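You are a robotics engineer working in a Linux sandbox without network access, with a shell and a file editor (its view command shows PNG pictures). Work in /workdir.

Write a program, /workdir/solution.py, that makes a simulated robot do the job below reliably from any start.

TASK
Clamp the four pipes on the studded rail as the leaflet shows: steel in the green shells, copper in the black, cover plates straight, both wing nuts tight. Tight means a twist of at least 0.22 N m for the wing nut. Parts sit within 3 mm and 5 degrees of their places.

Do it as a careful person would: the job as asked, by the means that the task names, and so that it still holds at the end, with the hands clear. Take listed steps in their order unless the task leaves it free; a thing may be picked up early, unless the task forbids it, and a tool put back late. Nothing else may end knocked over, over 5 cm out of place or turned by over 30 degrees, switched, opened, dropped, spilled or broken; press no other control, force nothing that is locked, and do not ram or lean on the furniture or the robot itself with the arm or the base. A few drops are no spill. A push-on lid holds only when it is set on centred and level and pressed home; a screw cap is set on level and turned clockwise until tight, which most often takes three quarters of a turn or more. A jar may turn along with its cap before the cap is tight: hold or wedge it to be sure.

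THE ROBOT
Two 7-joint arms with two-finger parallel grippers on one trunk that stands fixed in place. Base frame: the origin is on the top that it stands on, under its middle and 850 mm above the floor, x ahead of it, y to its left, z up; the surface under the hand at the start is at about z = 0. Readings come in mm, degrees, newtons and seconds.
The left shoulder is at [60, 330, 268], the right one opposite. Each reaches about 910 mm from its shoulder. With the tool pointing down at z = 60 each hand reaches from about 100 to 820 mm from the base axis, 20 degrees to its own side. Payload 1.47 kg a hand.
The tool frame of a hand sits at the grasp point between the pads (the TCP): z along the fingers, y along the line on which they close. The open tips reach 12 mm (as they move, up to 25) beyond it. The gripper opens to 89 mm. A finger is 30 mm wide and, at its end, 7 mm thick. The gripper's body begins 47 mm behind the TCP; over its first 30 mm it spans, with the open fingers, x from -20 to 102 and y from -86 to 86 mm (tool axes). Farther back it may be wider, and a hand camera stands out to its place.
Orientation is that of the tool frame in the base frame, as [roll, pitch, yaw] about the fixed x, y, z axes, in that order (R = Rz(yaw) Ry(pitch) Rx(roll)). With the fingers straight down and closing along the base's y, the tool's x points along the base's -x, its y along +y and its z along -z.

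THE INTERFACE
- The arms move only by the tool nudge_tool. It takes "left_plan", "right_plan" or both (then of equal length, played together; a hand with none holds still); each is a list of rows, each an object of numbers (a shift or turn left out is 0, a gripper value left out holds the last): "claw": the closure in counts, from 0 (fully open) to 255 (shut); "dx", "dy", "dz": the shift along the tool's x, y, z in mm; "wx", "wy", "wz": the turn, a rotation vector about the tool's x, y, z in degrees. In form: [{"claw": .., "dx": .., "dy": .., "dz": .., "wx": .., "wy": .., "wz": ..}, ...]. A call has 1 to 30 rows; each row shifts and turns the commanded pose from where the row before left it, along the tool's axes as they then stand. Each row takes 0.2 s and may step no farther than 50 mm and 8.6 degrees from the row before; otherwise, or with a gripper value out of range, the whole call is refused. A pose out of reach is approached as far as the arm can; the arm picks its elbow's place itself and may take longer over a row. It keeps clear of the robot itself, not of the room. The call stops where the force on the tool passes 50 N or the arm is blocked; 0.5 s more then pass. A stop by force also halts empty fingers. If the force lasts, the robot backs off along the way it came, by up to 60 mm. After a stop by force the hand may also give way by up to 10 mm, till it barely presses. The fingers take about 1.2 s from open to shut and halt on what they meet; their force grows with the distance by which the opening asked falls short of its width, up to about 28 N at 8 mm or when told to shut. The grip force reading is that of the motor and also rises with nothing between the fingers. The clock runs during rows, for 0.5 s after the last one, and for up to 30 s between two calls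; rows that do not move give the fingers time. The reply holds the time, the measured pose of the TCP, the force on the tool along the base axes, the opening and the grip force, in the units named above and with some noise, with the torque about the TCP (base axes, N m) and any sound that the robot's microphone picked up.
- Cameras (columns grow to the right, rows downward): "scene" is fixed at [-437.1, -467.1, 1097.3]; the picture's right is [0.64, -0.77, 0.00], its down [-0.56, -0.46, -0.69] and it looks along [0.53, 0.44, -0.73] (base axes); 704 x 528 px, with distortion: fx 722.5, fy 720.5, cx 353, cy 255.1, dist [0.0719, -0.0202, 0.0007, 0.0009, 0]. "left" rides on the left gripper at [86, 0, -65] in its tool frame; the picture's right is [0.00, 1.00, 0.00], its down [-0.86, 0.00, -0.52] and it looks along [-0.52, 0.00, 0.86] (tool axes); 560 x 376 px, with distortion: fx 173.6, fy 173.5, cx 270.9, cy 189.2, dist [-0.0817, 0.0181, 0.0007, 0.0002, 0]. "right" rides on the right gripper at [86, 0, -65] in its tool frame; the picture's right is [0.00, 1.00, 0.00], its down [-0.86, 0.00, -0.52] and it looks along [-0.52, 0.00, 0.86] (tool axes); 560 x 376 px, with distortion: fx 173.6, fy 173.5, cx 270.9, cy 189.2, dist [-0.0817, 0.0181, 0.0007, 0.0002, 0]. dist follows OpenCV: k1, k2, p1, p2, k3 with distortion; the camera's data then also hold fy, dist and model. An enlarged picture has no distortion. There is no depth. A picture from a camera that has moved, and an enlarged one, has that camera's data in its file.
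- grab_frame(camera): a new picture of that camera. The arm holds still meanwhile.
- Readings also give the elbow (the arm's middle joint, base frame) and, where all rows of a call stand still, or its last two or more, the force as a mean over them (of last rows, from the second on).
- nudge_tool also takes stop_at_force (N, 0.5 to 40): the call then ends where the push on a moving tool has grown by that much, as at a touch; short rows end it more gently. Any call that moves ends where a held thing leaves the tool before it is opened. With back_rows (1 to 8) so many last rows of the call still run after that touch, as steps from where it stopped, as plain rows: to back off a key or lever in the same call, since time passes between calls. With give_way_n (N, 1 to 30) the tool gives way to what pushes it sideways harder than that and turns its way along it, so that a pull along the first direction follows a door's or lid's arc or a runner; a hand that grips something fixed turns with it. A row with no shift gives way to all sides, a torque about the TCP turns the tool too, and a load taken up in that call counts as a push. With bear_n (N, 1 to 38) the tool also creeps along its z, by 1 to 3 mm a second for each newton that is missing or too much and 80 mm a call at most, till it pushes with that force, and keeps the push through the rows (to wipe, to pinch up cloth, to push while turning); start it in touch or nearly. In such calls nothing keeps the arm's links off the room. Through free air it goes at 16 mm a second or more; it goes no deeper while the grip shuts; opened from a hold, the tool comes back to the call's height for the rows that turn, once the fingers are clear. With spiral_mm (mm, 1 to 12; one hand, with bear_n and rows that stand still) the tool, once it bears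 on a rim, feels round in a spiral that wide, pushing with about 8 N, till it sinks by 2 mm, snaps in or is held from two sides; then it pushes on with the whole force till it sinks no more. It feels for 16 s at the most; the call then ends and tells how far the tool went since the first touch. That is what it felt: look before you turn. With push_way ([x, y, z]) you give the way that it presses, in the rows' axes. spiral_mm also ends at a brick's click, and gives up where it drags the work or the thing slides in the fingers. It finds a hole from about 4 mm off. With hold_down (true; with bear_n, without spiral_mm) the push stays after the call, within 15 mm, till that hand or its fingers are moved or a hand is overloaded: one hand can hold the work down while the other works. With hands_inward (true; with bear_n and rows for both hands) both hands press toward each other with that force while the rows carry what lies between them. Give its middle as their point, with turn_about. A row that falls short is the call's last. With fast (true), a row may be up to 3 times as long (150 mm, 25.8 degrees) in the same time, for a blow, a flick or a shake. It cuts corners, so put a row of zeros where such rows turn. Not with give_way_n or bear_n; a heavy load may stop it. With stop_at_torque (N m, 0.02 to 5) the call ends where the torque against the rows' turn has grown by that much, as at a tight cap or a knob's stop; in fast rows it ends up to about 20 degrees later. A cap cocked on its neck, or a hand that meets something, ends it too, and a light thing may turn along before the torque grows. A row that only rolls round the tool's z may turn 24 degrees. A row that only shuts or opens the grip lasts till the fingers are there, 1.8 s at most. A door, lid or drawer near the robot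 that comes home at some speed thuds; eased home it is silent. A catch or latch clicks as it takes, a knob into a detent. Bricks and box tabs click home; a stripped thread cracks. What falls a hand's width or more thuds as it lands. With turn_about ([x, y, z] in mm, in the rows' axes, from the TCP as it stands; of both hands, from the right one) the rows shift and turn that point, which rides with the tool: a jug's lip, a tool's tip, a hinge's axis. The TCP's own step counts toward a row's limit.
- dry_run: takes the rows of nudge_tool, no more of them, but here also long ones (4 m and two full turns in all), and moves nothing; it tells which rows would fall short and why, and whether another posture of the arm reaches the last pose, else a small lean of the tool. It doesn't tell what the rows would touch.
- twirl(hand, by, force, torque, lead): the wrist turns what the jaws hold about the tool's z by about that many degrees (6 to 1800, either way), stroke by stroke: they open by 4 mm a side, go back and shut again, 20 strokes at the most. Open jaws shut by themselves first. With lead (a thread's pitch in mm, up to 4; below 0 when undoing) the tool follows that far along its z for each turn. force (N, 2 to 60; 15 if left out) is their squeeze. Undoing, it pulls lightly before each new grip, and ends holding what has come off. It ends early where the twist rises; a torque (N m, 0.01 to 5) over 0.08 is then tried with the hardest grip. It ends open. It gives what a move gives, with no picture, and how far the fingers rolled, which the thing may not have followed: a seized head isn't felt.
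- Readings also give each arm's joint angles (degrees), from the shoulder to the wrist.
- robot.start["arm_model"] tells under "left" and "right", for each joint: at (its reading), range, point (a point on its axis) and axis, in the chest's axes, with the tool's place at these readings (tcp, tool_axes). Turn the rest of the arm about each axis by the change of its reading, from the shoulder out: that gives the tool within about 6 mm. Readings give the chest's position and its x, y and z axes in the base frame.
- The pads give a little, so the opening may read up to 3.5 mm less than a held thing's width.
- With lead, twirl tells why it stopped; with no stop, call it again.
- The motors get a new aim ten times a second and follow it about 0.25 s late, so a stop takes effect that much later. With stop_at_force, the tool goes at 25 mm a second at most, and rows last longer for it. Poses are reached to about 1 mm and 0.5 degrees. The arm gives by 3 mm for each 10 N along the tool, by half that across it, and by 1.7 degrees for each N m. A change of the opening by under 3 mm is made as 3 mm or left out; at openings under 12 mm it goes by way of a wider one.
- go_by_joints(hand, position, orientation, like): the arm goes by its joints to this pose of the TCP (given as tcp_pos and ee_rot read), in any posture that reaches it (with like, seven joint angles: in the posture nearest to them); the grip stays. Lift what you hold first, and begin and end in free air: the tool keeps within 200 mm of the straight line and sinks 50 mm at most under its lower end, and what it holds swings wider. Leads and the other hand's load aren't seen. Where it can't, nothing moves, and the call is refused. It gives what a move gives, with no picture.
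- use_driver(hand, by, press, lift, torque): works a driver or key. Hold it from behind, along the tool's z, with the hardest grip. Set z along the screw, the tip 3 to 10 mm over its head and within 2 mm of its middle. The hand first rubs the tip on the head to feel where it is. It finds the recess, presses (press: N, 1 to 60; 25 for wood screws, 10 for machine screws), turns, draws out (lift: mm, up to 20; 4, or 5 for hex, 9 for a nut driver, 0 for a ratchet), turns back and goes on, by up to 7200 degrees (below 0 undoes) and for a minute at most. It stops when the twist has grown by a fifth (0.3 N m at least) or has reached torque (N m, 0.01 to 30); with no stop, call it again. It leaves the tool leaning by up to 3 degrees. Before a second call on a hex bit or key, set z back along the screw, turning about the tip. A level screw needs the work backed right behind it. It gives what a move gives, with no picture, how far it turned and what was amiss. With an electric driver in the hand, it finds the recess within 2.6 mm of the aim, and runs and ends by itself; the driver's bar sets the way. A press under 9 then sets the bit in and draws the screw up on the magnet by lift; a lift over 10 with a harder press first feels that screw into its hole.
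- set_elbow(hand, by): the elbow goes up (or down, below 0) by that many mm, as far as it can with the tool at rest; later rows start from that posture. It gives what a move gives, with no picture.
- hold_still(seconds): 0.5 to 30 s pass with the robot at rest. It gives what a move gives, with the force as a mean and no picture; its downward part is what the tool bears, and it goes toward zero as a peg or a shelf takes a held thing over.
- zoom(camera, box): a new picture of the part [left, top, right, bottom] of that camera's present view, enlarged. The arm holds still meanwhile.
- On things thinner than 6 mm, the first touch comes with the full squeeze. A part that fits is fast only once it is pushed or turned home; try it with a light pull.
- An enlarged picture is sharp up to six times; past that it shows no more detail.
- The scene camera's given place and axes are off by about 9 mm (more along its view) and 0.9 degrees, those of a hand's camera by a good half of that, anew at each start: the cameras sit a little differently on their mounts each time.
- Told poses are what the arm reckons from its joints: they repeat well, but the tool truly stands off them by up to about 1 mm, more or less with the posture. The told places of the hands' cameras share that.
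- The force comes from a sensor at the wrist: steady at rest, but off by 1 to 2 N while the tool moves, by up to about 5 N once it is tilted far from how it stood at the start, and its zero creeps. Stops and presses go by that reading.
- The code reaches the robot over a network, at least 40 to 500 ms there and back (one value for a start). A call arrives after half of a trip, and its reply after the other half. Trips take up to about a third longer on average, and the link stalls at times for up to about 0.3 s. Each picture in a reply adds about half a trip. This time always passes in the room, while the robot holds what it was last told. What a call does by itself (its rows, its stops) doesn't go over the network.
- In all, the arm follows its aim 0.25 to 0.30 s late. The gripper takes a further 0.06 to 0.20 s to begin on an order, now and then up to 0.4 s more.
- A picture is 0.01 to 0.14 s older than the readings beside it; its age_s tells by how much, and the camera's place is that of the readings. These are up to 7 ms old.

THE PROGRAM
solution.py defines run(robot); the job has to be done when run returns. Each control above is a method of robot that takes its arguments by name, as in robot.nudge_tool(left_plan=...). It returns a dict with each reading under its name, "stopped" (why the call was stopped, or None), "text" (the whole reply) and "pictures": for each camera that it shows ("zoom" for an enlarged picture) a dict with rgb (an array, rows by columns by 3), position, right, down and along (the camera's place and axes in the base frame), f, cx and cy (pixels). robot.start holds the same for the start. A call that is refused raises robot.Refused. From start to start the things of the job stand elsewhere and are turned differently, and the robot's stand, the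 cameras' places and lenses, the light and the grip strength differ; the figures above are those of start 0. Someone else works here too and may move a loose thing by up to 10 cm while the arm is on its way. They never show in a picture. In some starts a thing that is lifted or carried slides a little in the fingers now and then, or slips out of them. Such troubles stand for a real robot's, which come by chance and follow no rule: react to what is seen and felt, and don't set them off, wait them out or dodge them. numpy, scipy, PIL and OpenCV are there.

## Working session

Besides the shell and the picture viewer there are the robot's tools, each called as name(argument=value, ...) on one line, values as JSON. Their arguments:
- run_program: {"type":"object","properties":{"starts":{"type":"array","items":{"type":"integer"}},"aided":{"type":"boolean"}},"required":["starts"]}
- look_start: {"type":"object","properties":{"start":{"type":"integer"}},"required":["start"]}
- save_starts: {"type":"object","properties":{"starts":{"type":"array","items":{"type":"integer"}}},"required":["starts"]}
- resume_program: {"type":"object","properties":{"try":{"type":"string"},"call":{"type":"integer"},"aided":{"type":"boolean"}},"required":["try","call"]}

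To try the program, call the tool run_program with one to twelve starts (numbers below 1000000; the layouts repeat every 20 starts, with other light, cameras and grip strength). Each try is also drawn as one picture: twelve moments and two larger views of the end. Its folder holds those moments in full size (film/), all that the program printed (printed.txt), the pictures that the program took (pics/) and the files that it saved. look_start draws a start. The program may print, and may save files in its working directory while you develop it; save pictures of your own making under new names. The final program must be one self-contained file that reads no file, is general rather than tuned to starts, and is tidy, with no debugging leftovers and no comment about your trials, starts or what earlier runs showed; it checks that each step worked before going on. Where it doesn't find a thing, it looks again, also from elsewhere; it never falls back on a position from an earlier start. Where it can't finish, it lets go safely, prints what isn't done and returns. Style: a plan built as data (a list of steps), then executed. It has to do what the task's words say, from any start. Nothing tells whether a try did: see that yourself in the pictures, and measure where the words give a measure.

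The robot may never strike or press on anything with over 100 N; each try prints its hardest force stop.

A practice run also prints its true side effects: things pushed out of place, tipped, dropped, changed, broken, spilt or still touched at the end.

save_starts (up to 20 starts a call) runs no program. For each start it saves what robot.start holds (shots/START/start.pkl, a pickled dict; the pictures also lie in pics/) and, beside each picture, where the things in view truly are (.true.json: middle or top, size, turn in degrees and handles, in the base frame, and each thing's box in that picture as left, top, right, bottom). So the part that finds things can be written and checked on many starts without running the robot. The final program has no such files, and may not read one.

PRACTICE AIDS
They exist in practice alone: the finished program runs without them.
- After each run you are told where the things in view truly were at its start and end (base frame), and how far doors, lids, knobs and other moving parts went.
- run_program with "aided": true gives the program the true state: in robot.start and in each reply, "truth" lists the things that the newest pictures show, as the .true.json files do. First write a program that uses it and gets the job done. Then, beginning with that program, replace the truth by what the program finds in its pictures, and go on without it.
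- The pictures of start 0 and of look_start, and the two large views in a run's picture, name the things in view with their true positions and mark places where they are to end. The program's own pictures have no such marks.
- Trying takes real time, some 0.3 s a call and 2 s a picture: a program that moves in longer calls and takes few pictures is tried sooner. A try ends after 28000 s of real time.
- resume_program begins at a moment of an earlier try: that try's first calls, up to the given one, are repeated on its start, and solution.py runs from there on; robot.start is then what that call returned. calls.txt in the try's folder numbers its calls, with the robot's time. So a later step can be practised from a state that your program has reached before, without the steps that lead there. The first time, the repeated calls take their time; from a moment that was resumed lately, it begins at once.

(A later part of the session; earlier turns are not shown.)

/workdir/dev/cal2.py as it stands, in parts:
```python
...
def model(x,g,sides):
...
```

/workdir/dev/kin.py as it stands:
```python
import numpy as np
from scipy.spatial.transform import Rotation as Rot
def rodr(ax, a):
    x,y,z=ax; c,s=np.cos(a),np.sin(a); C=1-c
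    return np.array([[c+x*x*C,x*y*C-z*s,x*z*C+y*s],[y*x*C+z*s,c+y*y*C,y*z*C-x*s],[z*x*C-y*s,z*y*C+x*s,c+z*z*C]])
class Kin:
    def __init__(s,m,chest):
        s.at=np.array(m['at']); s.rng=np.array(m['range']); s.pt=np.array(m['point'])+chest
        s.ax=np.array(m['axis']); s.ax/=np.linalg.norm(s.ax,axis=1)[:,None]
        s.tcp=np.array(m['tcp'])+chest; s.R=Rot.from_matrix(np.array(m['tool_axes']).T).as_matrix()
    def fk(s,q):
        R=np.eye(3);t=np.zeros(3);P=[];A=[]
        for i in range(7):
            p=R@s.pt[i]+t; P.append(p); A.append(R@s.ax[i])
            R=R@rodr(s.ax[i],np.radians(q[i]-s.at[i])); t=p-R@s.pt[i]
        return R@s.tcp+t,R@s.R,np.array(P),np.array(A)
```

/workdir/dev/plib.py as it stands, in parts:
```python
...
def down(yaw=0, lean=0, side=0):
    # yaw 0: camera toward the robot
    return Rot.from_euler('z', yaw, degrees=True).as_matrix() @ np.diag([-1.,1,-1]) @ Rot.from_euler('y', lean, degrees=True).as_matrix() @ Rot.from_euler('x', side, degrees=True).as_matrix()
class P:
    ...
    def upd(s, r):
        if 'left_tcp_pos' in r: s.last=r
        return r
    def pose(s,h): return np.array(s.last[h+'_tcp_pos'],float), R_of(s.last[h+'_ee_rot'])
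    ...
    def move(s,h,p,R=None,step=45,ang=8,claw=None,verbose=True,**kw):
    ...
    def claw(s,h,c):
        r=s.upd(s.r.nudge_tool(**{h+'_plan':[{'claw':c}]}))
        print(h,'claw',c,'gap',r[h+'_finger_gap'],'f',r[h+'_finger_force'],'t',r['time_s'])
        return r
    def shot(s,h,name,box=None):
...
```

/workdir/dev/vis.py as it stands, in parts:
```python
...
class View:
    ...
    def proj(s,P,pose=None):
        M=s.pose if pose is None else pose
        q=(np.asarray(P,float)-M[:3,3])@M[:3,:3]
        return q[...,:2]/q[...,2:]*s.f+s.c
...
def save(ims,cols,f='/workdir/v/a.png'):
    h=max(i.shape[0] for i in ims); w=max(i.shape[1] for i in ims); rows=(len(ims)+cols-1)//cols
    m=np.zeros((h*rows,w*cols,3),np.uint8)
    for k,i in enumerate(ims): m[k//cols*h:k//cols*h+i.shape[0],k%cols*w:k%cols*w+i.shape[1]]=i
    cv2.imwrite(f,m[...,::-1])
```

View /workdir/v/a.png

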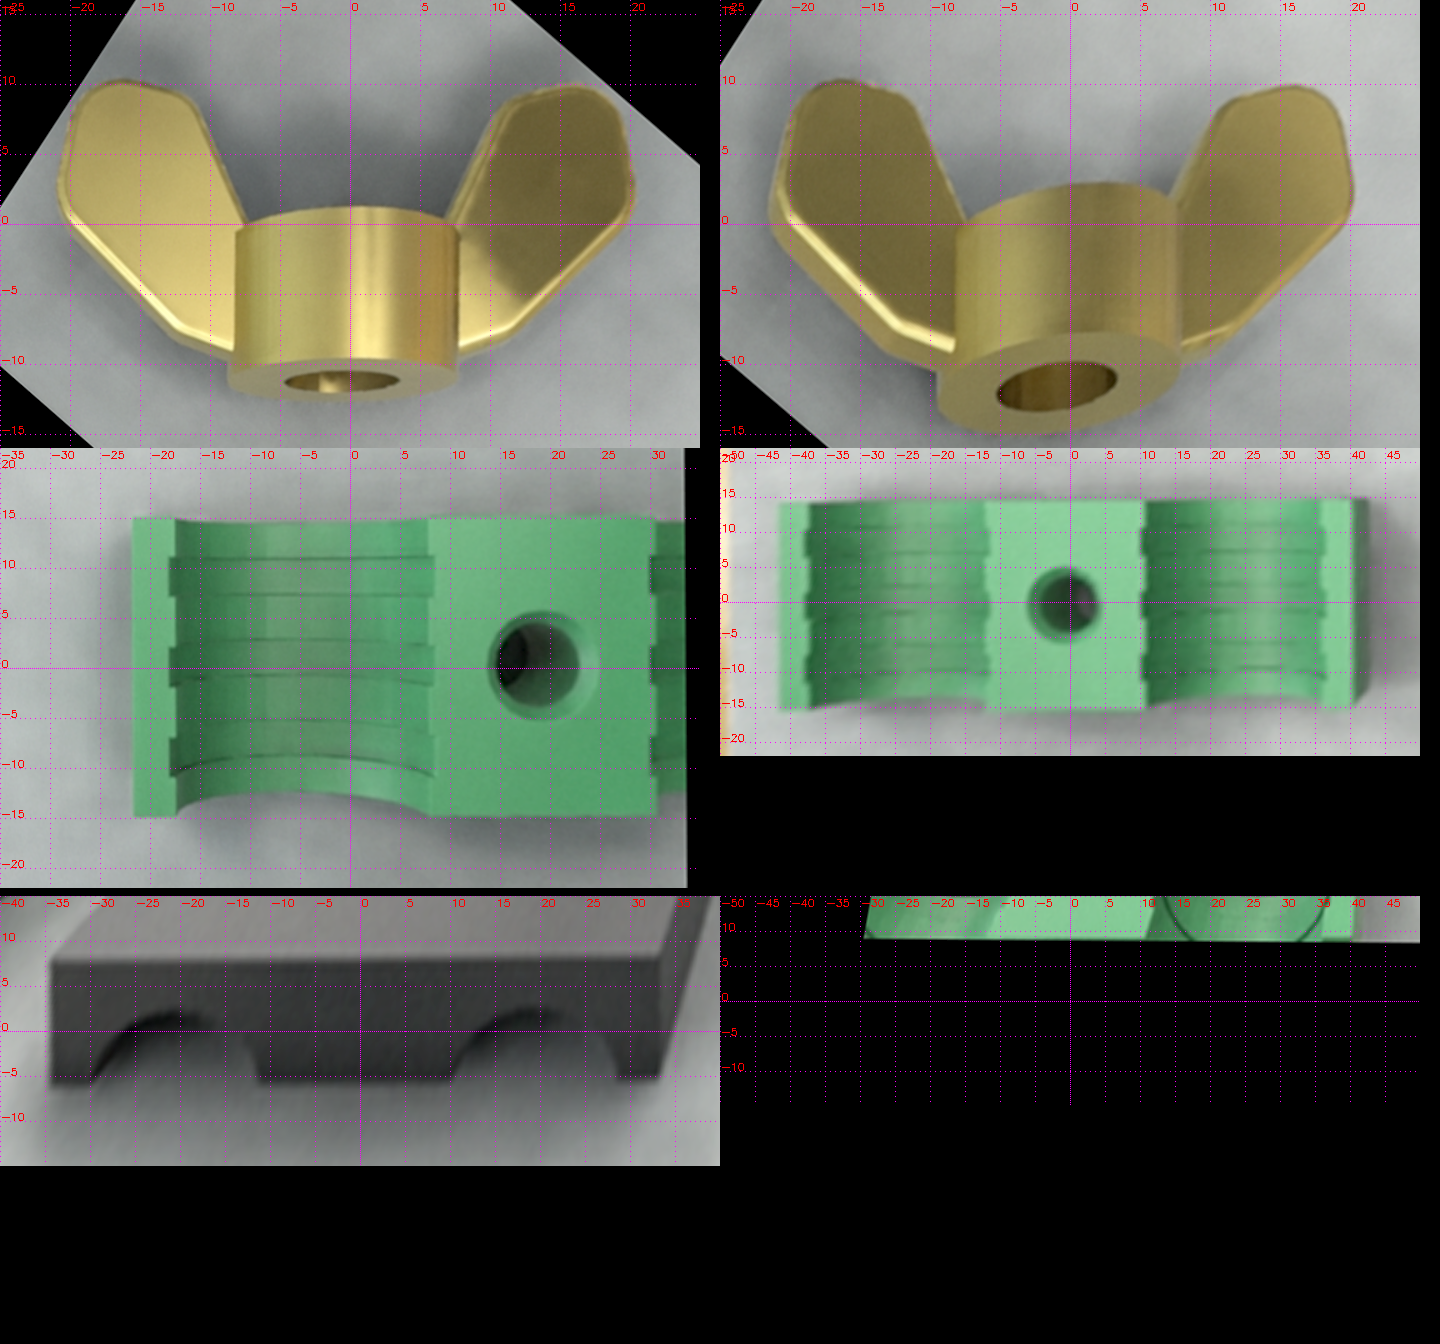

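```bash
cd /workdir/dev; cat > arm1.py <<'EOF'
from vis import *
from kin import *
S=[(0,0,0,-250,62),(0,0,0,-190,50),(0,0,0,-130,50),(1,0,0,-70,50),(1,0,0,0,52),
(2,0,75,0,48),(2,0,75,60,46),(2,0,45,125,46),(2,0,0,180,47),
(3,0,0,230,46),(3,52,0,293,47),
(4,52,-70,293,44),(4,10,-70,340,42),(4,-25,-40,400,42),(4,-25,0,460,42),
(5,-25,0,510,40),(5,-25,40,570,36),(5,-25,60,635,38),
(6,-25,0,635,40),(6,-70,0,645,40),(6,-101,0,650,42),(6,-101,0,700,41)]
def spheres(k,q):
    P0=k.fk(np.zeros(7)); R=np.eye(3);t=np.zeros(3); F=[(R,t)]
    for i in range(7):
        p=R@P0[2][i]+t; R=R@rodr(P0[3][i],np.radians(q[i])); t=p-R@P0[2][i]; F.append((R,t))
    return [(F[l][0]@(P0[2][0]+[x,y,z])+F[l][1],r,l) for l,x,y,z,r in S]
ims=[]
for n,crop in [(0,None),(11,None),(6,None),(7,None)]:
    s=pickle.load(open(f'/workdir/shots/{n}/start.pkl','rb')); pickle.dump(s['pictures']['scene'],open('/tmp/t.pkl','wb')); v=View('/tmp/t')
    im=v.rgb.copy()
    for h in ['left','right']:
        k=Kin(s['arm_model'][h],np.array(s['chest position']))
        for c,r,l in spheres(k,s[h+'_joint angles']):
            d=(c-v.pose[:3,3])@v.pose[:3,2]
            if d>r+10: cv2.circle(im,tuple(v.proj(c).round().astype(int).tolist()),int(r*v.f/d),[(255,0,0),(0,160,0),(0,0,255),(255,0,255),(0,200,200),(255,128,0),(0,0,0)][l],1)
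    ims.append(im[35:-35,50:-50])
save(ims,2)
EOF
python3 arm1.py
```

```text
(no output)
```

View /workdir/v/a.png

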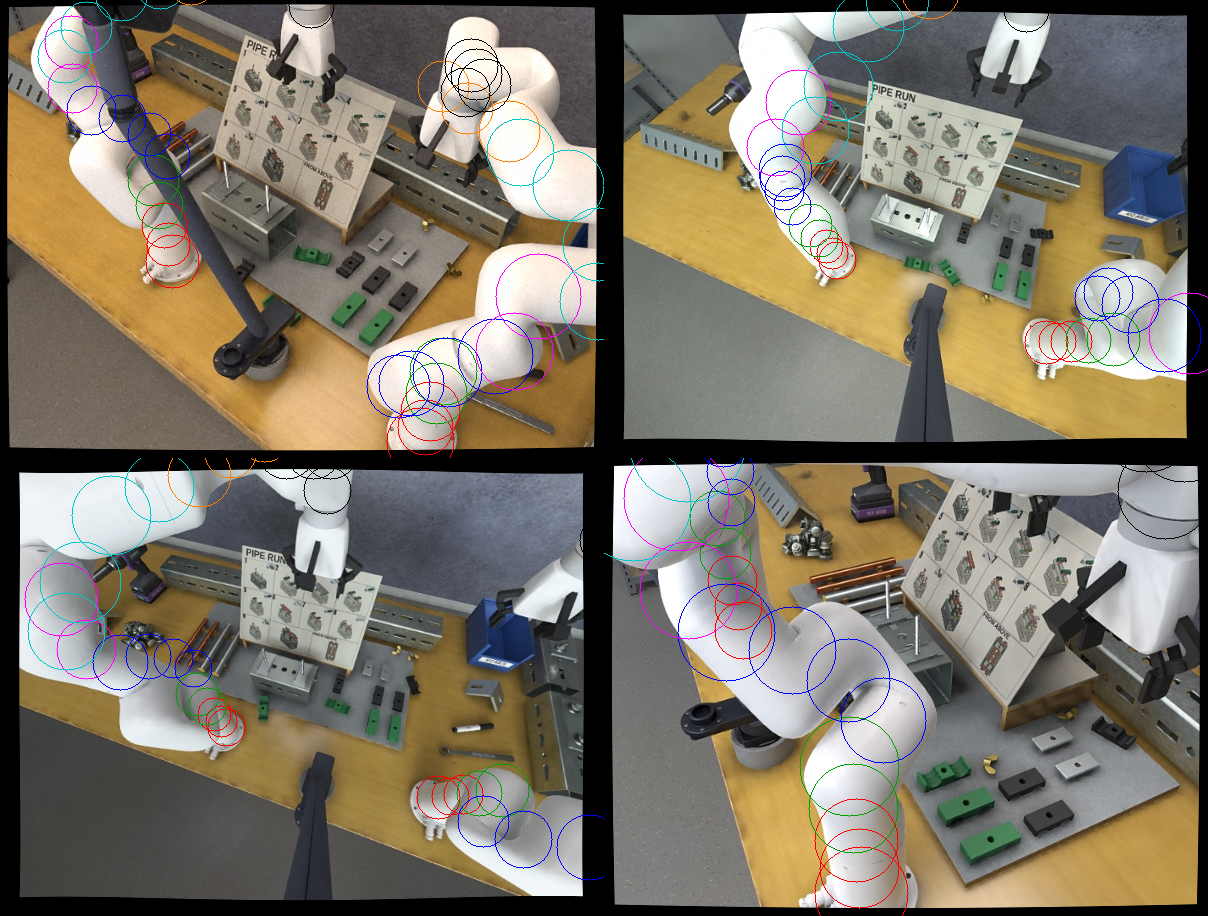

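```bash
cd /workdir/dev; python3 - <<'EOF'
s=open('arm1.py').read()
s=s.replace("(5,-25,40,570,36),(5,-25,60,635,38)","(5,-25,-45,570,36),(5,-25,-70,635,38)")
s=s.replace("def spheres(k,q):","def spheres(k,q,m):").replace("[x,y,z])+F","[x,m*y,z])+F").replace("spheres(k,s[h+'_joint angles'])","spheres(k,s[h+'_joint angles'],-1 if h=='left' else 1)")
s=s.replace("[(0,None),(11,None),(6,None),(7,None)]","[(0,None),(11,None),(15,None),(14,None)]")
s=s.replace("(2,0,75,0,48),(2,0,75,60,46),(2,0,45,125,46)","(1,0,45,0,48),(2,0,90,0,48),(2,0,95,60,46),(2,0,55,125,46)")
s=s.replace("(4,52,-70,293,44),(4,10,-70,340,42),(4,-25,-40,400,42)","(3,52,-40,293,45),(4,52,-85,293,44),(4,10,-85,340,42),(4,-25,-45,400,42)")
open('arm1.py','w').write(s)
EOF
python3 arm1.py
```

```text
(no output)
```

View /workdir/v/a.png

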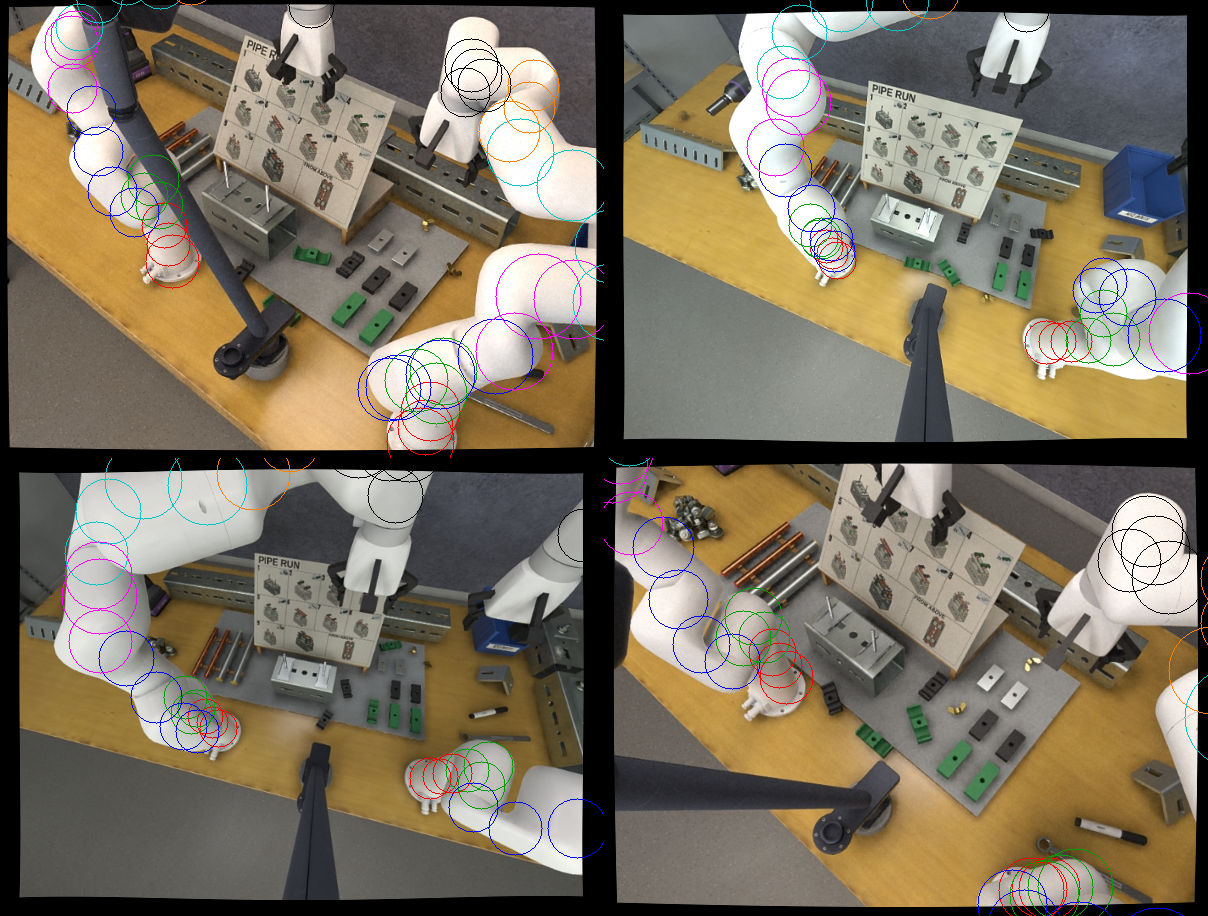

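```bash
cd /workdir/dev; python3 - <<'EOF'
s=open('arm1.py').read()
a=s.index('S=['); b=s.index('def spheres')
s=s[:a]+'''S=[(0,0,0,-250,62),(0,0,0,-190,50),(0,0,0,-130,50),(1,0,0,-70,50),(1,0,0,0,54),(1,0,40,0,50),
(2,0,90,0,50),(2,0,95,60,48),(2,0,55,120,48),(2,0,0,170,48),
(3,0,0,220,48),(3,40,20,280,50),(3,52,50,293,48),
(4,52,90,293,46),(4,10,90,340,44),(4,-25,50,390,44),(4,-25,0,440,44),
(5,-25,0,490,42),(5,-25,-45,540,42),(5,-25,-85,585,40),(5,-25,-85,635,40),
(6,-25,-20,635,42),(6,-101,0,605,42),(6,-101,0,650,42),(6,-101,0,700,41)]
'''+s[b:]
s=s.replace("[(0,None),(11,None),(15,None),(14,None)]","[(0,None),(11,None),(15,None),(18,None)]")
open('arm1.py','w').write(s)
EOF
python3 arm1.py
```

```text
(no output)
```

View /workdir/v/a.png

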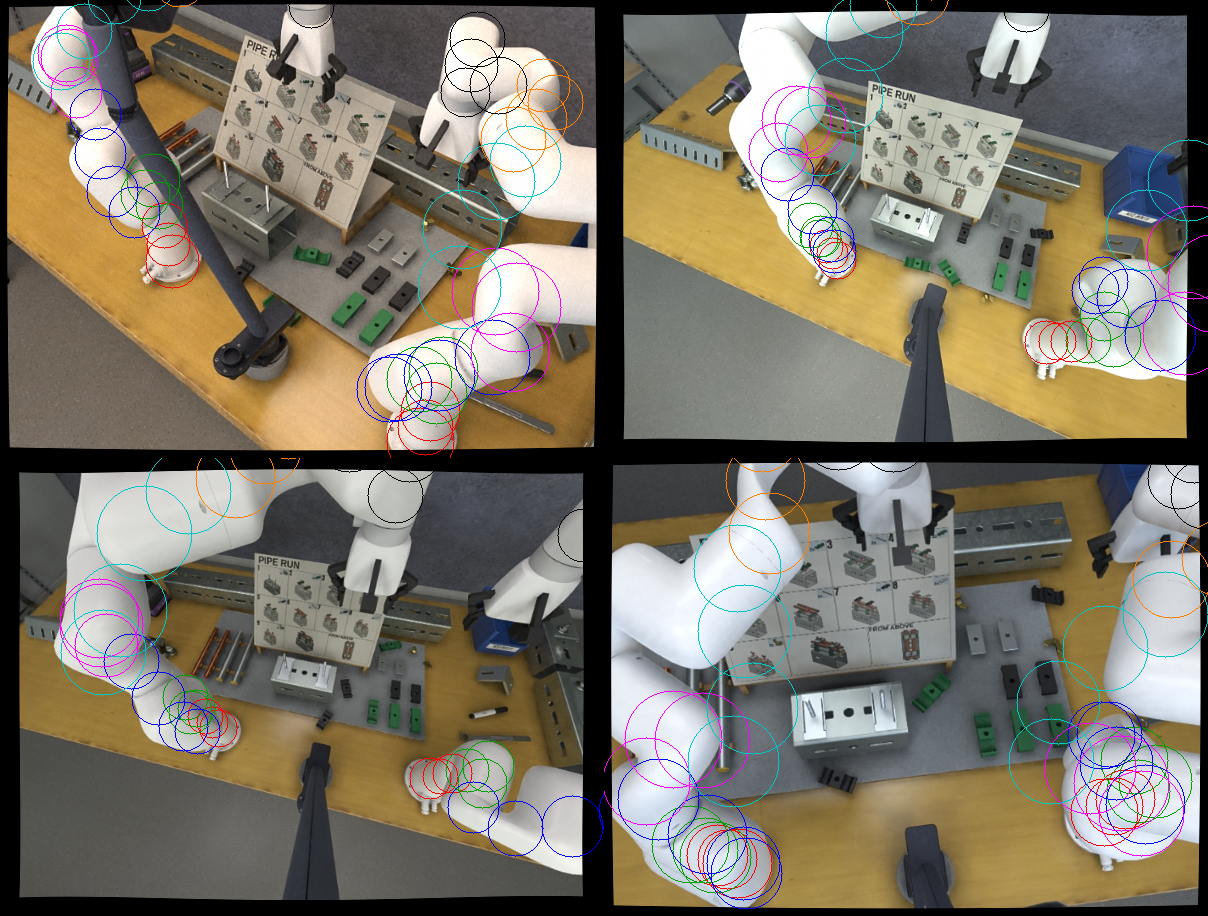

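```bash
mkdir -p /workdir/src; cd /workdir/src; cat > a_head.py <<'EOF'
"""Clamps four pipes on the studded rail, in the order of the leaflet.

The hand cameras find every part by fitting its shape to the picture. Each grip and
each path is checked against a model of the bench before the arm moves, and each
placed part is measured before the next one is fetched. The job itself is PLAN, at
the end of the file. Lengths are in mm, angles in degrees, poses 4 x 4 matrices.
"""
import heapq
import itertools
from dataclasses import dataclass, field

import cv2
import numpy as np
from scipy.spatial.transform import Rotation


class Trouble(Exception):
    """A step did not go as it should."""


# ---------------------------------------------------------------- poses

def shift(x=0.0, y=0.0, z=0.0):
    pose = np.eye(4)
    pose[:3, 3] = x, y, z
    return pose


def twist(six):
    """The pose given by a shift and a rotation vector."""
    pose = shift(*six[:3])
    pose[:3, :3] = cv2.Rodrigues(np.radians(np.array(six[3:], float)))[0]
    return pose


def turn(x=0.0, y=0.0, z=0.0):
    return twist([0, 0, 0, x, y, z])


def untwist(pose):
    return np.r_[pose[:3, 3], Rotation.from_matrix(pose[:3, :3]).as_rotvec(degrees=True)]


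def inverse(pose):
    back = np.eye(4)
    back[:3, :3] = pose[:3, :3].T
    back[:3, 3] = -pose[:3, 3] @ pose[:3, :3]
    return back


def apply(pose, points):
    """Points carried by a pose, or by each of a stack of poses."""
    moved = np.asarray(points, float) @ np.swapaxes(pose[..., :3, :3], -1, -2)
    return moved + (pose[..., None, :3, 3] if pose.ndim > 2 else pose[:3, 3])


def apart(a, b):
    """The distance and the angle between two poses."""
    six = untwist(inverse(a) @ b)
    return np.linalg.norm(six[:3]), np.linalg.norm(six[3:])


def angle(a, b):
    return np.degrees(np.arccos(np.clip(np.dot(unit(a), unit(b)), -1, 1)))


def unit(vectors):
    vectors = np.asarray(vectors, float)
    return vectors / (np.linalg.norm(vectors, axis=-1, keepdims=True) + 1e-12)


def aligning(a, b):
    """The smallest turn that takes direction a to direction b."""
    return turn(*unit(np.cross(a, b)) * angle(a, b))


UP = np.array([0.0, 0.0, 1.0])
DOWN = turn(y=180)      # the tool pointing down, its camera toward -x


EOF
cat > b_arm.py <<'EOF'
# ---------------------------------------------------------------- room and robot as solids

def box(low, high, frame=np.eye(4)):
    """A solid as its middle's pose and its half sizes."""
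    low, high = np.array(low, float), np.array(high, float)
    return frame @ shift(*(low + high) / 2), np.abs(high - low) / 2


def distance_to_boxes(points, boxes):
    """Each point's distance from the nearest box, below 0 inside one."""
    flat = points.reshape(-1, 3).astype(np.float32)
    nearest = np.full(len(flat), 1e3, np.float32)
    for pose, half in boxes:
        back = inverse(pose).astype(np.float32)
        over = np.abs(back[:3, :3] @ flat.T + back[:3, 3:]) - half.astype(np.float32)[:, None]
        outside = np.sqrt((np.maximum(over, 0) ** 2).sum(0))
        nearest = np.minimum(nearest, outside + np.minimum(over.max(0), 0))
    return nearest.reshape(points.shape[:-1])


def distance_between_balls(a, a_radius, b, b_radius):
    """The least gap between two sets of balls, for each of a stack of postures."""
    square = (a ** 2).sum(-1)[..., :, None] + (b ** 2).sum(-1)[..., None, :] - 2 * a @ np.swapaxes(b, -1, -2)
    return (np.sqrt(np.maximum(square, 0)) - a_radius[:, None] - b_radius).min((-1, -2))


def finger_reach(gap):
    """How far the finger tips stand beyond the tool point at this opening."""
    return np.sqrt(55.0 ** 2 - (gap / 2 - 9) ** 2) - 30.0


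def gripper_balls(gap):
    """The gripper as balls (x, y, z, radius) in the tool frame; all but the fingers have a margin."""
    y, z = gap / 2, finger_reach(gap)
    side = [(x, y + 3.3, z - back, 3.4) for x in np.linspace(-12.6, 12.6, 5) for back in (3.4, 10, 18, 27, 36)]
    side += [(x, y + out, z, 0) for x in (-15.5, 15.5) for out in (0, 6.6)]
    side += [(0, y + 7.5, z - 14, 6.5), (0, y + 9, z - 25, 7), (0, y + 12, z - 35, 9),
             (9, y + 11, z - 46, 12), (-9, y + 11, z - 46, 12), (0, y + 19, z - 52, 13),
             (0, y + 26, z - 63, 18), (0, y / 2 + 37, z / 2 - 77, 19),
             (0, 14, -69, 23), (0, 30, -69, 23), (0, 22, -92, 32), (0, 12, -118, 40)]
    side += [(x, 6, back, 12) for x in (78, 94) for back in (-62, -78)]
    middle = [(0, 0, -69, 23), (0, 0, -150, 45), (70, 0, -95, 12), (55, 0, -110, 12), (40, 0, -125, 12)]
    return np.array(side + [(x, -y, z, r) for x, y, z, r in side] + middle)


# The right arm, stretched upward, as (link, x, y, z, radius) from its shoulder; the left is its mirror image.
ARM_BALLS = np.array([
    (0, 0, 0, -262, 62), (0, 0, 0, -200, 48), (0, 0, 0, -160, 48), (0, 0, 0, -120, 48), (1, 0, 0, -70, 50),
    (1, 0, 0, 0, 54), (1, 0, 40, 0, 50), (2, 0, 90, 0, 50), (2, 0, 95, 60, 48), (2, 0, 55, 120, 48),
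    (2, 0, 0, 170, 48), (3, 0, 0, 240, 50), (3, 52, -20, 293, 50), (4, 52, -85, 293, 46), (4, 15, -85, 340, 44),
    (4, -25, -20, 385, 48), (4, -25, 0, 440, 44), (5, -25, 0, 490, 42), (5, -25, -35, 550, 42),
    (5, -25, -72, 600, 40), (5, -25, -72, 635, 40), (6, -25, -10, 635, 42), (6, -101, 0, 605, 42),
    (6, -101, 0, 650, 42), (6, -101, 0, 700, 42)], float)
MAST_BALLS = np.array([(-10 - 0.33 * h, 0, 120 + h, 32 + 0.02 * h) for h in range(0, 560, 35)]
                      + [(-140, y, 790, 90) for y in (-50, 50)] + [(0, 0, 35, 58)], float)
MAST_FOOT = box((-110, -32, 92), (75, 32, 120))


class Chain:
    """An arm's kinematics, for many postures at once."""

    def __init__(self, model, chest, mirrored):
        self.limits = np.array(model['range'])
        self.points, self.axes = apply(chest, model['point']), unit(model['axis']) @ chest[:3, :3].T
        tool = shift(*model['tcp'])
        tool[:3, :3] = Rotation.from_matrix(np.transpose(model['tool_axes'])).as_matrix()
        upright = self.links(-np.array([model['at']]))[0]
        self.points = np.array([apply(link, point) for link, point in zip(upright, self.points)])
        self.axes = np.array([link[:3, :3] @ axis for link, axis in zip(upright, self.axes)])
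        self.tool_at_zero = upright[7] @ chest @ tool
        self.ball_link, self.ball_radius = ARM_BALLS[:, 0].astype(int), ARM_BALLS[:, 4]
        self.ball_centre = self.points[0] + ARM_BALLS[:, 1:4] * (1, -1 if mirrored else 1, 1)

    def links(self, joints):
        poses = np.tile(np.eye(4), (len(joints), 8, 1, 1))
        for i, (axis, point) in enumerate(zip(self.axes, self.points)):
            cross, angles = np.cross(np.eye(3), axis), np.radians(joints[:, i])[:, None, None]
            step = poses[:, i + 1]
            step[:, :3, :3] += np.sin(angles) * cross + (1 - np.cos(angles)) * (cross @ cross)
            step[:, :3, 3] = point - step[:, :3, :3] @ point
            poses[:, i + 1] = poses[:, i] @ step
        return poses

    def tool(self, joints):
        return self.links(np.array([joints], float))[0, 7] @ self.tool_at_zero

    def balls(self, joints):
        """The arm's ball centres and the tool's poses."""
        links = self.links(joints)
        own = links[:, self.ball_link]
        return (own[..., :3, :3] @ self.ball_centre[..., None])[..., 0] + own[..., :3, 3], links[:, 7] @ self.tool_at_zero

    def solve(self, goal, seeds, rounds=30):
        """From each seed, the nearby posture that puts the tool at the goal, and whether there is one."""
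        joints = np.array(seeds, float)
        for _ in range(rounds):
            links = self.links(joints)
            tool = links[:, 7] @ self.tool_at_zero
            spin = Rotation.from_matrix(goal[:3, :3] @ np.swapaxes(tool[:, :3, :3], 1, 2)).as_rotvec()
            error = np.c_[(goal[:3, 3] - tool[:, :3, 3]) / 300, spin]
            size = np.linalg.norm(error, axis=1)
            if size.max() < 1e-4:
                break
            axes = (links[:, :7, :3, :3] @ self.axes[..., None])[..., 0]
            points = (links[:, :7, :3, :3] @ self.points[..., None])[..., 0] + links[:, :7, :3, 3]
            slopes = np.concatenate([np.cross(axes, tool[:, None, :3, 3] - points) / 300, axes], 2)
            damped = np.swapaxes(slopes, 1, 2) @ slopes + (1e-5 + 0.05 * size ** 2)[:, None, None] * np.eye(6)
            joints += np.degrees(slopes @ np.linalg.solve(damped, error[..., None]))[..., 0]
        middle = self.limits.mean(1)
        return (joints - middle + 180) % 360 - 180 + middle, size < 1e-3

    def slack(self, joints):
        """How far the joint nearest to its end is from it."""
        return np.minimum(joints - self.limits[:, 0], self.limits[:, 1] - joints).min(-1)


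EOF
cat > /workdir/dev/p3.py <<'EOF'
def run(robot):
    s=P(robot)
    chest=shift(*robot.start['chest position'])
    ch={h:Chain(robot.start['arm_model'][h],chest,h=='left') for h in ('left','right')}
    def go(h,goal,like):
        q,ok=ch[h].solve(goal,[like]); t=s.last['time_s']; w=time.time()
        try:
            r=s.upd(robot.go_by_joints(hand=h,position=goal[:3,3].tolist(),orientation=Rotation.from_matrix(goal[:3,:3]).as_euler('xyz',degrees=True).tolist(),like=q[0].tolist()))
        except robot.Refused as e:
            print('refused',e); return
        p,R=s.pose(h)
        print('go',ok,np.round(q[0],1),'got',np.round(r[h+'_joint angles']-q[0],1),'err',np.round(p-goal[:3,3],1),'dt',round(r['time_s']-t,1),round(time.time()-w,1),r['stopped'])
    s.move('left',[400,330,380],down(0))
    go('right',shift(330,-270,250)@turn(z=90)@DOWN,[-20,-40,33,150,24,57,82])
    go('right',shift(330,-270,250)@turn(z=90)@DOWN,[20,-40,-10,150,-10,57,82])
    go('right',shift(330,-270,250)@turn(z=270)@DOWN,[20,-40,-10,150,-10,57,-82])
    go('right',shift(330,-270,250)@turn(z=30)@DOWN,[0,-40,10,150,10,57,150])
    go('right',shift(330,-270,250)@turn(z=330)@DOWN,[0,-40,10,150,10,57,-150])
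    go('right',shift(320,-150,150)@turn(z=180)@DOWN,[20,-40,10,150,10,57,0])
    r=s.upd(robot.hold_still(seconds=1)); print(r['right_tcp_pos'],r['right_ee_rot'])
    for i in range(4): s.move('right',[320,-150,150],down(180))
    for d in [(3,0,0),(3,1,0),(2,1,0),(2,1,-20),(2,1,-20),(2,1,-40)]:
        s.move('right',np.array([320,-150,150])+d,down(180),step=5)
        r=s.upd(robot.hold_still(seconds=.5)); print('   then',r['right_tcp_pos'],r['right_ee_rot'])
    for i in range(2):
        r=s.upd(robot.nudge_tool(right_plan=[{}])); print('zero row',r['right_tcp_pos'],r['right_ee_rot'])
    s.move('right',[280,-140,90],down(180),claw=170)
    s.move('right',[280,-140,45],down(180))
    r=s.move('right',[280,-140,30],down(180),step=1,stop_at_force=3); print(r['text'][:330])
    r=s.upd(robot.hold_still(seconds=.5)); print('   then',r['right_tcp_pos'],r['right_force'],r['right_finger_gap'])
    r=s.upd(robot.nudge_tool(right_plan=[{}])); print('zero row',r['right_tcp_pos'],r['right_force'])
    for i in range(3):
        r=s.upd(robot.nudge_tool(right_plan=[{'dz':-.7}])); print('up',r['right_tcp_pos'],r['right_force'])
    r=s.upd(robot.nudge_tool(right_plan=[{}]*5,bear_n=5)); print('bear',r['right_tcp_pos'],r['right_force'],r['stopped'],r['time_s'])
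    s.move('right',[280,-140,150],down(180))
    s.move('right',[330,-250,300],down(180))
    # the right hand seen by the left camera
    s.move('left',[300,100,330],down(0))
    s.move('left',[280,20,300],down(-90,-45))
    s.upd(robot.hold_still(seconds=.5)); s.shot('left','g0'); s.shot('left','g1',[150,90,390,250])
    s.claw('right',0); s.shot('left','g2',[150,90,390,250])
    s.move('right',[330,-250,300],down(90)); s.upd(robot.hold_still(seconds=.5)); s.shot('left','g3',[150,90,390,250])
    s.claw('right',170); s.shot('left','g4',[150,90,390,250])
EOF
cd /workdir; cat src/a_head.py src/b_arm.py dev/plib.py dev/p3.py > solution.py
```

```text
(no output)
```

run_program(starts=[7], aided=true)

```text
start 7: the program ran to its end; ended at 94 s after 49 calls; force stops 0; side effects: none; picture: runs/006_start7/film.png
truly, at the start (base frame, mm): green clamp shell middle [169.0, -104.0, 18.0], turned -47.0 degrees; green clamp shell middle [240.0, -200.0, 21.0], turned -90.0 degrees; green clamp shell middle [240.0, -270.0, 21.0], turned -90.0 degrees; green clamp shell middle [240.0, -340.0, 21.0], turned -90.0 degrees; steel pipe middle [340.0, 295.0, 32.0], turned 0.0 degrees; steel pipe middle [340.0, 351.0, 32.0], turned 0.0 degrees; black clamp shell middle [546.0, -245.0, 19.0], turned 19.0 degrees; black clamp shell middle [171.0, 40.0, 17.0], turned -77.0 degrees; black clamp shell middle [341.0, -270.0, 19.0], turned -90.0 degrees; black clamp shell middle [341.0, -340.0, 19.0], turned -90.0 degrees; copper pipe middle [340.0, 404.0, 29.0], turned 0.0 degrees; copper pipe middle [340.0, 454.0, 29.0], turned 0.0 degrees; cover plate middle [440.0, -215.0, 24.0], turned -90.0 degrees; cover plate middle [440.0, -280.0, 24.0], turned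 -90.0 degrees; wing nut middle [318.0, -214.0, 20.0], turned 49.0 degrees; wing nut middle [504.0, -176.0, 20.0], turned 178.0 degrees
truly, at the end (base frame, mm): green clamp shell middle [169.0, -104.0, 18.0], turned -47.0 degrees; green clamp shell middle [240.0, -200.0, 21.0], turned -90.0 degrees; green clamp shell middle [240.0, -270.0, 21.0], turned -90.0 degrees; green clamp shell middle [240.0, -340.0, 21.0], turned -90.0 degrees; steel pipe middle [340.0, 295.0, 32.0], turned 0.0 degrees; steel pipe middle [340.0, 351.0, 32.0], turned 0.0 degrees; black clamp shell middle [546.0, -245.0, 19.0], turned 19.0 degrees; black clamp shell middle [171.0, 40.0, 17.0], turned -77.0 degrees; black clamp shell middle [341.0, -270.0, 19.0], turned -90.0 degrees; black clamp shell middle [341.0, -340.0, 19.0], turned -90.0 degrees; copper pipe middle [340.0, 404.0, 29.0], turned 0.0 degrees; copper pipe middle [340.0, 454.0, 29.0], turned 0.0 degrees; cover plate middle [440.0, -215.0, 24.0], turned -90.0 degrees; cover plate middle [440.0, -280.0, 24.0], turned -90.0 degrees; wing nut middle [318.0, -214.0, 20.0], turned 49.0 degrees; wing nut middle [504.0, -176.0, 20.0], turned 178.0 degrees
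2] t 45.6 []
   then [321.4, -149.3, 130.6] [-179.7, 0.0, 0.0]
right move [ 322 -149  130] err [ 1.   0.4 -0.7] 0.5 stop None F [0.1, 0.2, -0.5] j [12.6, -22.6, 23.0, 155.1, 11.2, 46.4, 26.1] t 48.2 []
   then [322.9, -148.6, 129.1] [179.6, -0.3, 0.0]
right move [ 322 -149  110] err [-0.2 -0.1 -0.2] 0.32 stop None F [0.0, 0.2, -0.2] j [12.6, -19.8, 23.1, 156.8, 11.8, 42.0, 25.6] t 51.5 []
   then [321.9, -149.1, 110.1] [-179.7, 0.0, 0.0]
zero row [321.9, -149.1, 110.1] [-179.7, 0.0, -0.1]
zero row [321.9, -149.1, 110.1] [-179.7, 0.0, 0.0]
right move [ 280 -140   90] err [-0.2 -0.7  0.3] 0.24 stop None F [0.1, 0.0, -0.6] j [17.0, -23.0, 26.4, 162.8, 15.8, 39.2, 29.4] t 56.6 []
right move [ 280 -140   45] err [ 0.3  0.6 -0.2] 0.37 stop None F [0.2, -0.3, -0.3] j [14.7, -12.1, 29.2, 164.5, 13.1, 27.0, 31.7] t 58.0 []
right move [ 280 -140   30] err [0.4 0.3 6.8] 0.32 stop stopped in row 10 (right hand): the force on the tool changed by as much as was asked; the commanded pose now lies on the row's line, as far along as the tool got F [0.2, -0.3, 0.3] j [14.4, -10.2, 29.4, 165.1, 12.8, 24.1, 31.9] t 61.0 []
time_s: 61.0
left_tcp_pos: [400.3, 329.7, 379.8]
left_ee_rot: [-180.0, 0.0, 180.0]
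left_force: [-0.1, 0.0, 0.0]
left_wrist_torque: [0.02, -0.01, -0.02]
left_finger_gap: 88.8
left_finger_force: 0.0
left_joint angles: [15.8, -26.3, -11.5, 116.5, -5.1, 89.3, -174.5]
left_elbow: [-17.9, 363.0, 553.0]
right_tcp_pos: [280.4, -139.7, 3
   then [280.4, -139.7, 36.8] [-0.1, -0.3, 0.2] 30.0
zero row [280.4, -139.7, 36.8] [0.1, -0.3, 0.2]
up [280.2, -139.7, 37.7] [0.4, 0.0, -0.3]
up [280.2, -139.7, 37.7] [0.3, 0.2, -0.4]
up [280.0, -139.4, 38.7] [0.1, 0.0, -0.2]
bear [280.5, -139.5, 36.6] [-0.8, -0.3, 3.3] None 69.2
right move [ 280 -140  150] err [-0.9  0.1 -0.1] 0.58 stop None F [0.3, 0.5, 0.3] j [18.0, -33.3, 23.5, 158.5, 15.5, 53.1, 28.3] t 70.8 []
right move [ 330 -250  300] err [ 1.  -0.3 -1.6] 0.6 stop None F [0.3, 0.1, 0.2] j [8.8, -39.1, 5.2, 138.9, 3.8, 80.4, 12.4] t 72.7 []
left move [300 100 330] err [-0.6  0.2 -0.2] 0.0 stop None F [0.1, -0.3, 0.0] j [25.4, -29.8, 14.0, 127.0, 7.0, 82.1, -143.4] t 75.8 []
left move [280  20 300] err [ 0.   0.  -0.4] 0.25 stop None F [0.8, -0.8, 0.0] j [119.3, -94.3, -56.9, 151.7, -65.5, 63.9, -175.4] t 79.5 []
right claw 0 gap 88.8 f 0.0 t 84.6
right move [ 330 -250  300] err [-0.3  0.2  0.1] 0.22 stop None F [-0.1, -0.4, -0.4] j [-14.5, -43.4, 22.0, 138.6, 15.0, 82.8, 89.8] t 88.7 []
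right claw 170 gap 29.7 f 0.1 t 93.0
```

```bash
cd /workdir; cut -c1-200 runs/006_start7/printed.txt | head -60
```

```text
left move [400 330 380] err [ 0.2 -0.2 -0.2] 0.0 stop None F [-0.2, 0.0, 0.1] j [15.7, -26.3, -11.5, 116.5, -5.1, 89.3, -174.5] t 3.2 []
go [ True] [-21.5 -45.7  26.5 146.9  19.2  76.4  83. ] got [ 0.5  0.1 -0.4  0.1 -0.2 -0.2 -0.1] err [0.1 0.1 0.1] dt 2.5 1.7 None
go [ True] [ 16.  -40.3  -2.8 147.7  -1.9  72.6 104.5] got [ 0.6 -0.3 -0.6  0.2 -0.3 -0.1  0.1] err [-0.2 -0.3 -0.1] dt 1.9 2.2 None
go [ True] [ 20.1 -40.6  -6.1 147.7  -4.2  72.8 -73.3] got [ 1.4 -0.  -1.1  0.  -0.6  0.1  0.7] err [-0.2 -0.2 -0.3] dt 4.7 3.5 None
go [ True] [ -1.6 -41.2  11.3 147.6   7.7  73.2 154.7] got [-1.7 -0.3  1.4  0.   1.   0.  -0.9] err [ 0.1 -0.1 -0.3] dt 5.6 5.5 None
go [ True] [  -1.6  -41.2   11.3  147.6    7.7   73.2 -145.3] got [-0.8 -0.   0.7  0.   0.5  0.1 -0.4] err [-0.1  0.2 -0.2] dt 7.0 7.6 None
go [ True] [ 13.2 -26.   21.5 153.8  11.9  51.1  25.2] got [-0.2  0.2  0.3 -0.1 -0.1  0.2  0.2] err [-0.5 -0.1 -0.2] dt 4.5 4.6 None
[319.6, -150.1, 150.0] [179.8, 0.1, 0.0]
right move [ 320 -150  150] err [-0.5 -0.2 -0.1] 0.32 stop None F [0.0, -0.1, -0.2] j [13.2, -26.2, 21.5, 154.2, 12.2, 50.8, 24.9] t 32.5 []
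right move [ 320 -150  150] err [ 1.   0.6 -0.2] 0.22 stop None F [0.2, -0.1, -0.2] j [12.9, -25.5, 21.8, 153.5, 11.7, 51.1, 25.3] t 33.7 []
right move [ 320 -150  150] err [-0.6 -0.3  0.6] 0.32 stop None F [-0.2, -0.2, -0.1] j [13.2, -26.3, 21.4, 154.1, 12.2, 51.0, 24.8] t 34.9 []
right move [ 320 -150  150] err [ 0.5 -0.5 -0.2] 0.22 stop None F [0.2, 0.0, -0.1] j [12.9, -25.7, 21.7, 153.7, 11.8, 51.2, 25.2] t 36.1 []
right move [ 323 -150  150] err [ 0.4  0.8 -0.4] 0.22 stop None F [0.1, -0.2, -0.2] j [12.7, -25.0, 21.8, 153.2, 11.5, 51.0, 25.3] t 37.2 []
   then [323.4, -149.2, 149.6] [179.8, 0.1, 0.0]
right move [ 323 -149  150] err [-0.7  0.   0.6] 0.36 stop None F [-0.2, 0.1, -0.3] j [13.0, -25.6, 21.5, 153.6, 12.0, 50.8, 25.0] t 39.9 []
   then [322.3, -149.0, 150.6] [-179.7, -0.1, 0.0]
right move [ 322 -149  150] err [ 0.5  0.  -0.5] 0.22 stop None F [0.1, 0.0, -0.2] j [12.8, -25.1, 21.8, 153.3, 11.6, 51.0, 25.4] t 42.4 []
   then [322.5, -148.9, 149.5] [179.8, 0.1, 0.0]
right move [ 322 -149  130] err [-0.6 -0.2  0.4] 0.2 stop None F [0.2, -0.3, -0.1] j [12.9, -23.1, 22.3, 155.4, 12.1, 46.6, 25.2] t 45.6 []
   then [321.4, -149.3, 130.6] [-179.7, 0.0, 0.0]
right move [ 322 -149  130] err [ 1.   0.4 -0.7] 0.5 stop None F [0.1, 0.2, -0.5] j [12.6, -22.6, 23.0, 155.1, 11.2, 46.4, 26.1] t 48.2 []
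   then [322.9, -148.6, 129.1] [179.6, -0.3, 0.0]
right move [ 322 -149  110] err [-0.2 -0.1 -0.2] 0.32 stop None F [0.0, 0.2, -0.2] j [12.6, -19.8, 23.1, 156.8, 11.8, 42.0, 25.6] t 51.5 []
   then [321.9, -149.1, 110.1] [-179.7, 0.0, 0.0]
zero row [321.9, -149.1, 110.1] [-179.7, 0.0, -0.1]
zero row [321.9, -149.1, 110.1] [-179.7, 0.0, 0.0]
right move [ 280 -140   90] err [-0.2 -0.7  0.3] 0.24 stop None F [0.1, 0.0, -0.6] j [17.0, -23.0, 26.4, 162.8, 15.8, 39.2, 29.4] t 56.6 []
right move [ 280 -140   45] err [ 0.3  0.6 -0.2] 0.37 stop None F [0.2, -0.3, -0.3] j [14.7, -12.1, 29.2, 164.5, 13.1, 27.0, 31.7] t 58.0 []
right move [ 280 -140   30] err [0.4 0.3 6.8] 0.32 stop stopped in row 10 (right hand): the force on the tool changed by as much as was asked; the commanded pose now lies on the row's line, as far alo
time_s: 61.0
left_tcp_pos: [400.3, 329.7, 379.8]
left_ee_rot: [-180.0, 0.0, 180.0]
left_force: [-0.1, 0.0, 0.0]
left_wrist_torque: [0.02, -0.01, -0.02]
left_finger_gap: 88.8
left_finger_force: 0.0
left_joint angles: [15.8, -26.3, -11.5, 116.5, -5.1, 89.3, -174.5]
left_elbow: [-17.9, 363.0, 553.0]
right_tcp_pos: [280.4, -139.7, 3
   then [280.4, -139.7, 36.8] [-0.1, -0.3, 0.2] 30.0
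zero row [280.4, -139.7, 36.8] [0.1, -0.3, 0.2]
up [280.2, -139.7, 37.7] [0.4, 0.0, -0.3]
up [280.2, -139.7, 37.7] [0.3, 0.2, -0.4]
up [280.0, -139.4, 38.7] [0.1, 0.0, -0.2]
bear [280.5, -139.5, 36.6] [-0.8, -0.3, 3.3] None 69.2
right move [ 280 -140  150] err [-0.9  0.1 -0.1] 0.58 stop None F [0.3, 0.5, 0.3] j [18.0, -33.3, 23.5, 158.5, 15.5, 53.1, 28.3] t 70.8 []
right move [ 330 -250  300] err [ 1.  -0.3 -1.6] 0.6 stop None F [0.3, 0.1, 0.2] j [8.8, -39.1, 5.2, 138.9, 3.8, 80.4, 12.4] t 72.7 []
left move [300 100 330] err [-0.6  0.2 -0.2] 0.0 stop None F [0.1, -0.3, 0.0] j [25.4, -29.8, 14.0, 127.0, 7.0, 82.1, -143.4] t 75.8 []
left move [280  20 300] err [ 0.   0.  -0.4] 0.25 stop None F [0.8, -0.8, 0.0] j [119.3, -94.3, -56.9, 151.7, -65.5, 63.9, -175.4] t 79.5 []
right claw 0 gap 88.8 f 0.0 t 84.6
right move [ 330 -250  300] err [-0.3  0.2  0.1] 0.22 stop None F [-0.1, -0.4, -0.4] j [-14.5, -43.4, 22.0, 138.6, 15.0, 82.8, 89.8] t 88.7 []
right claw 170 gap 29.7 f 0.1 t 93.0
```

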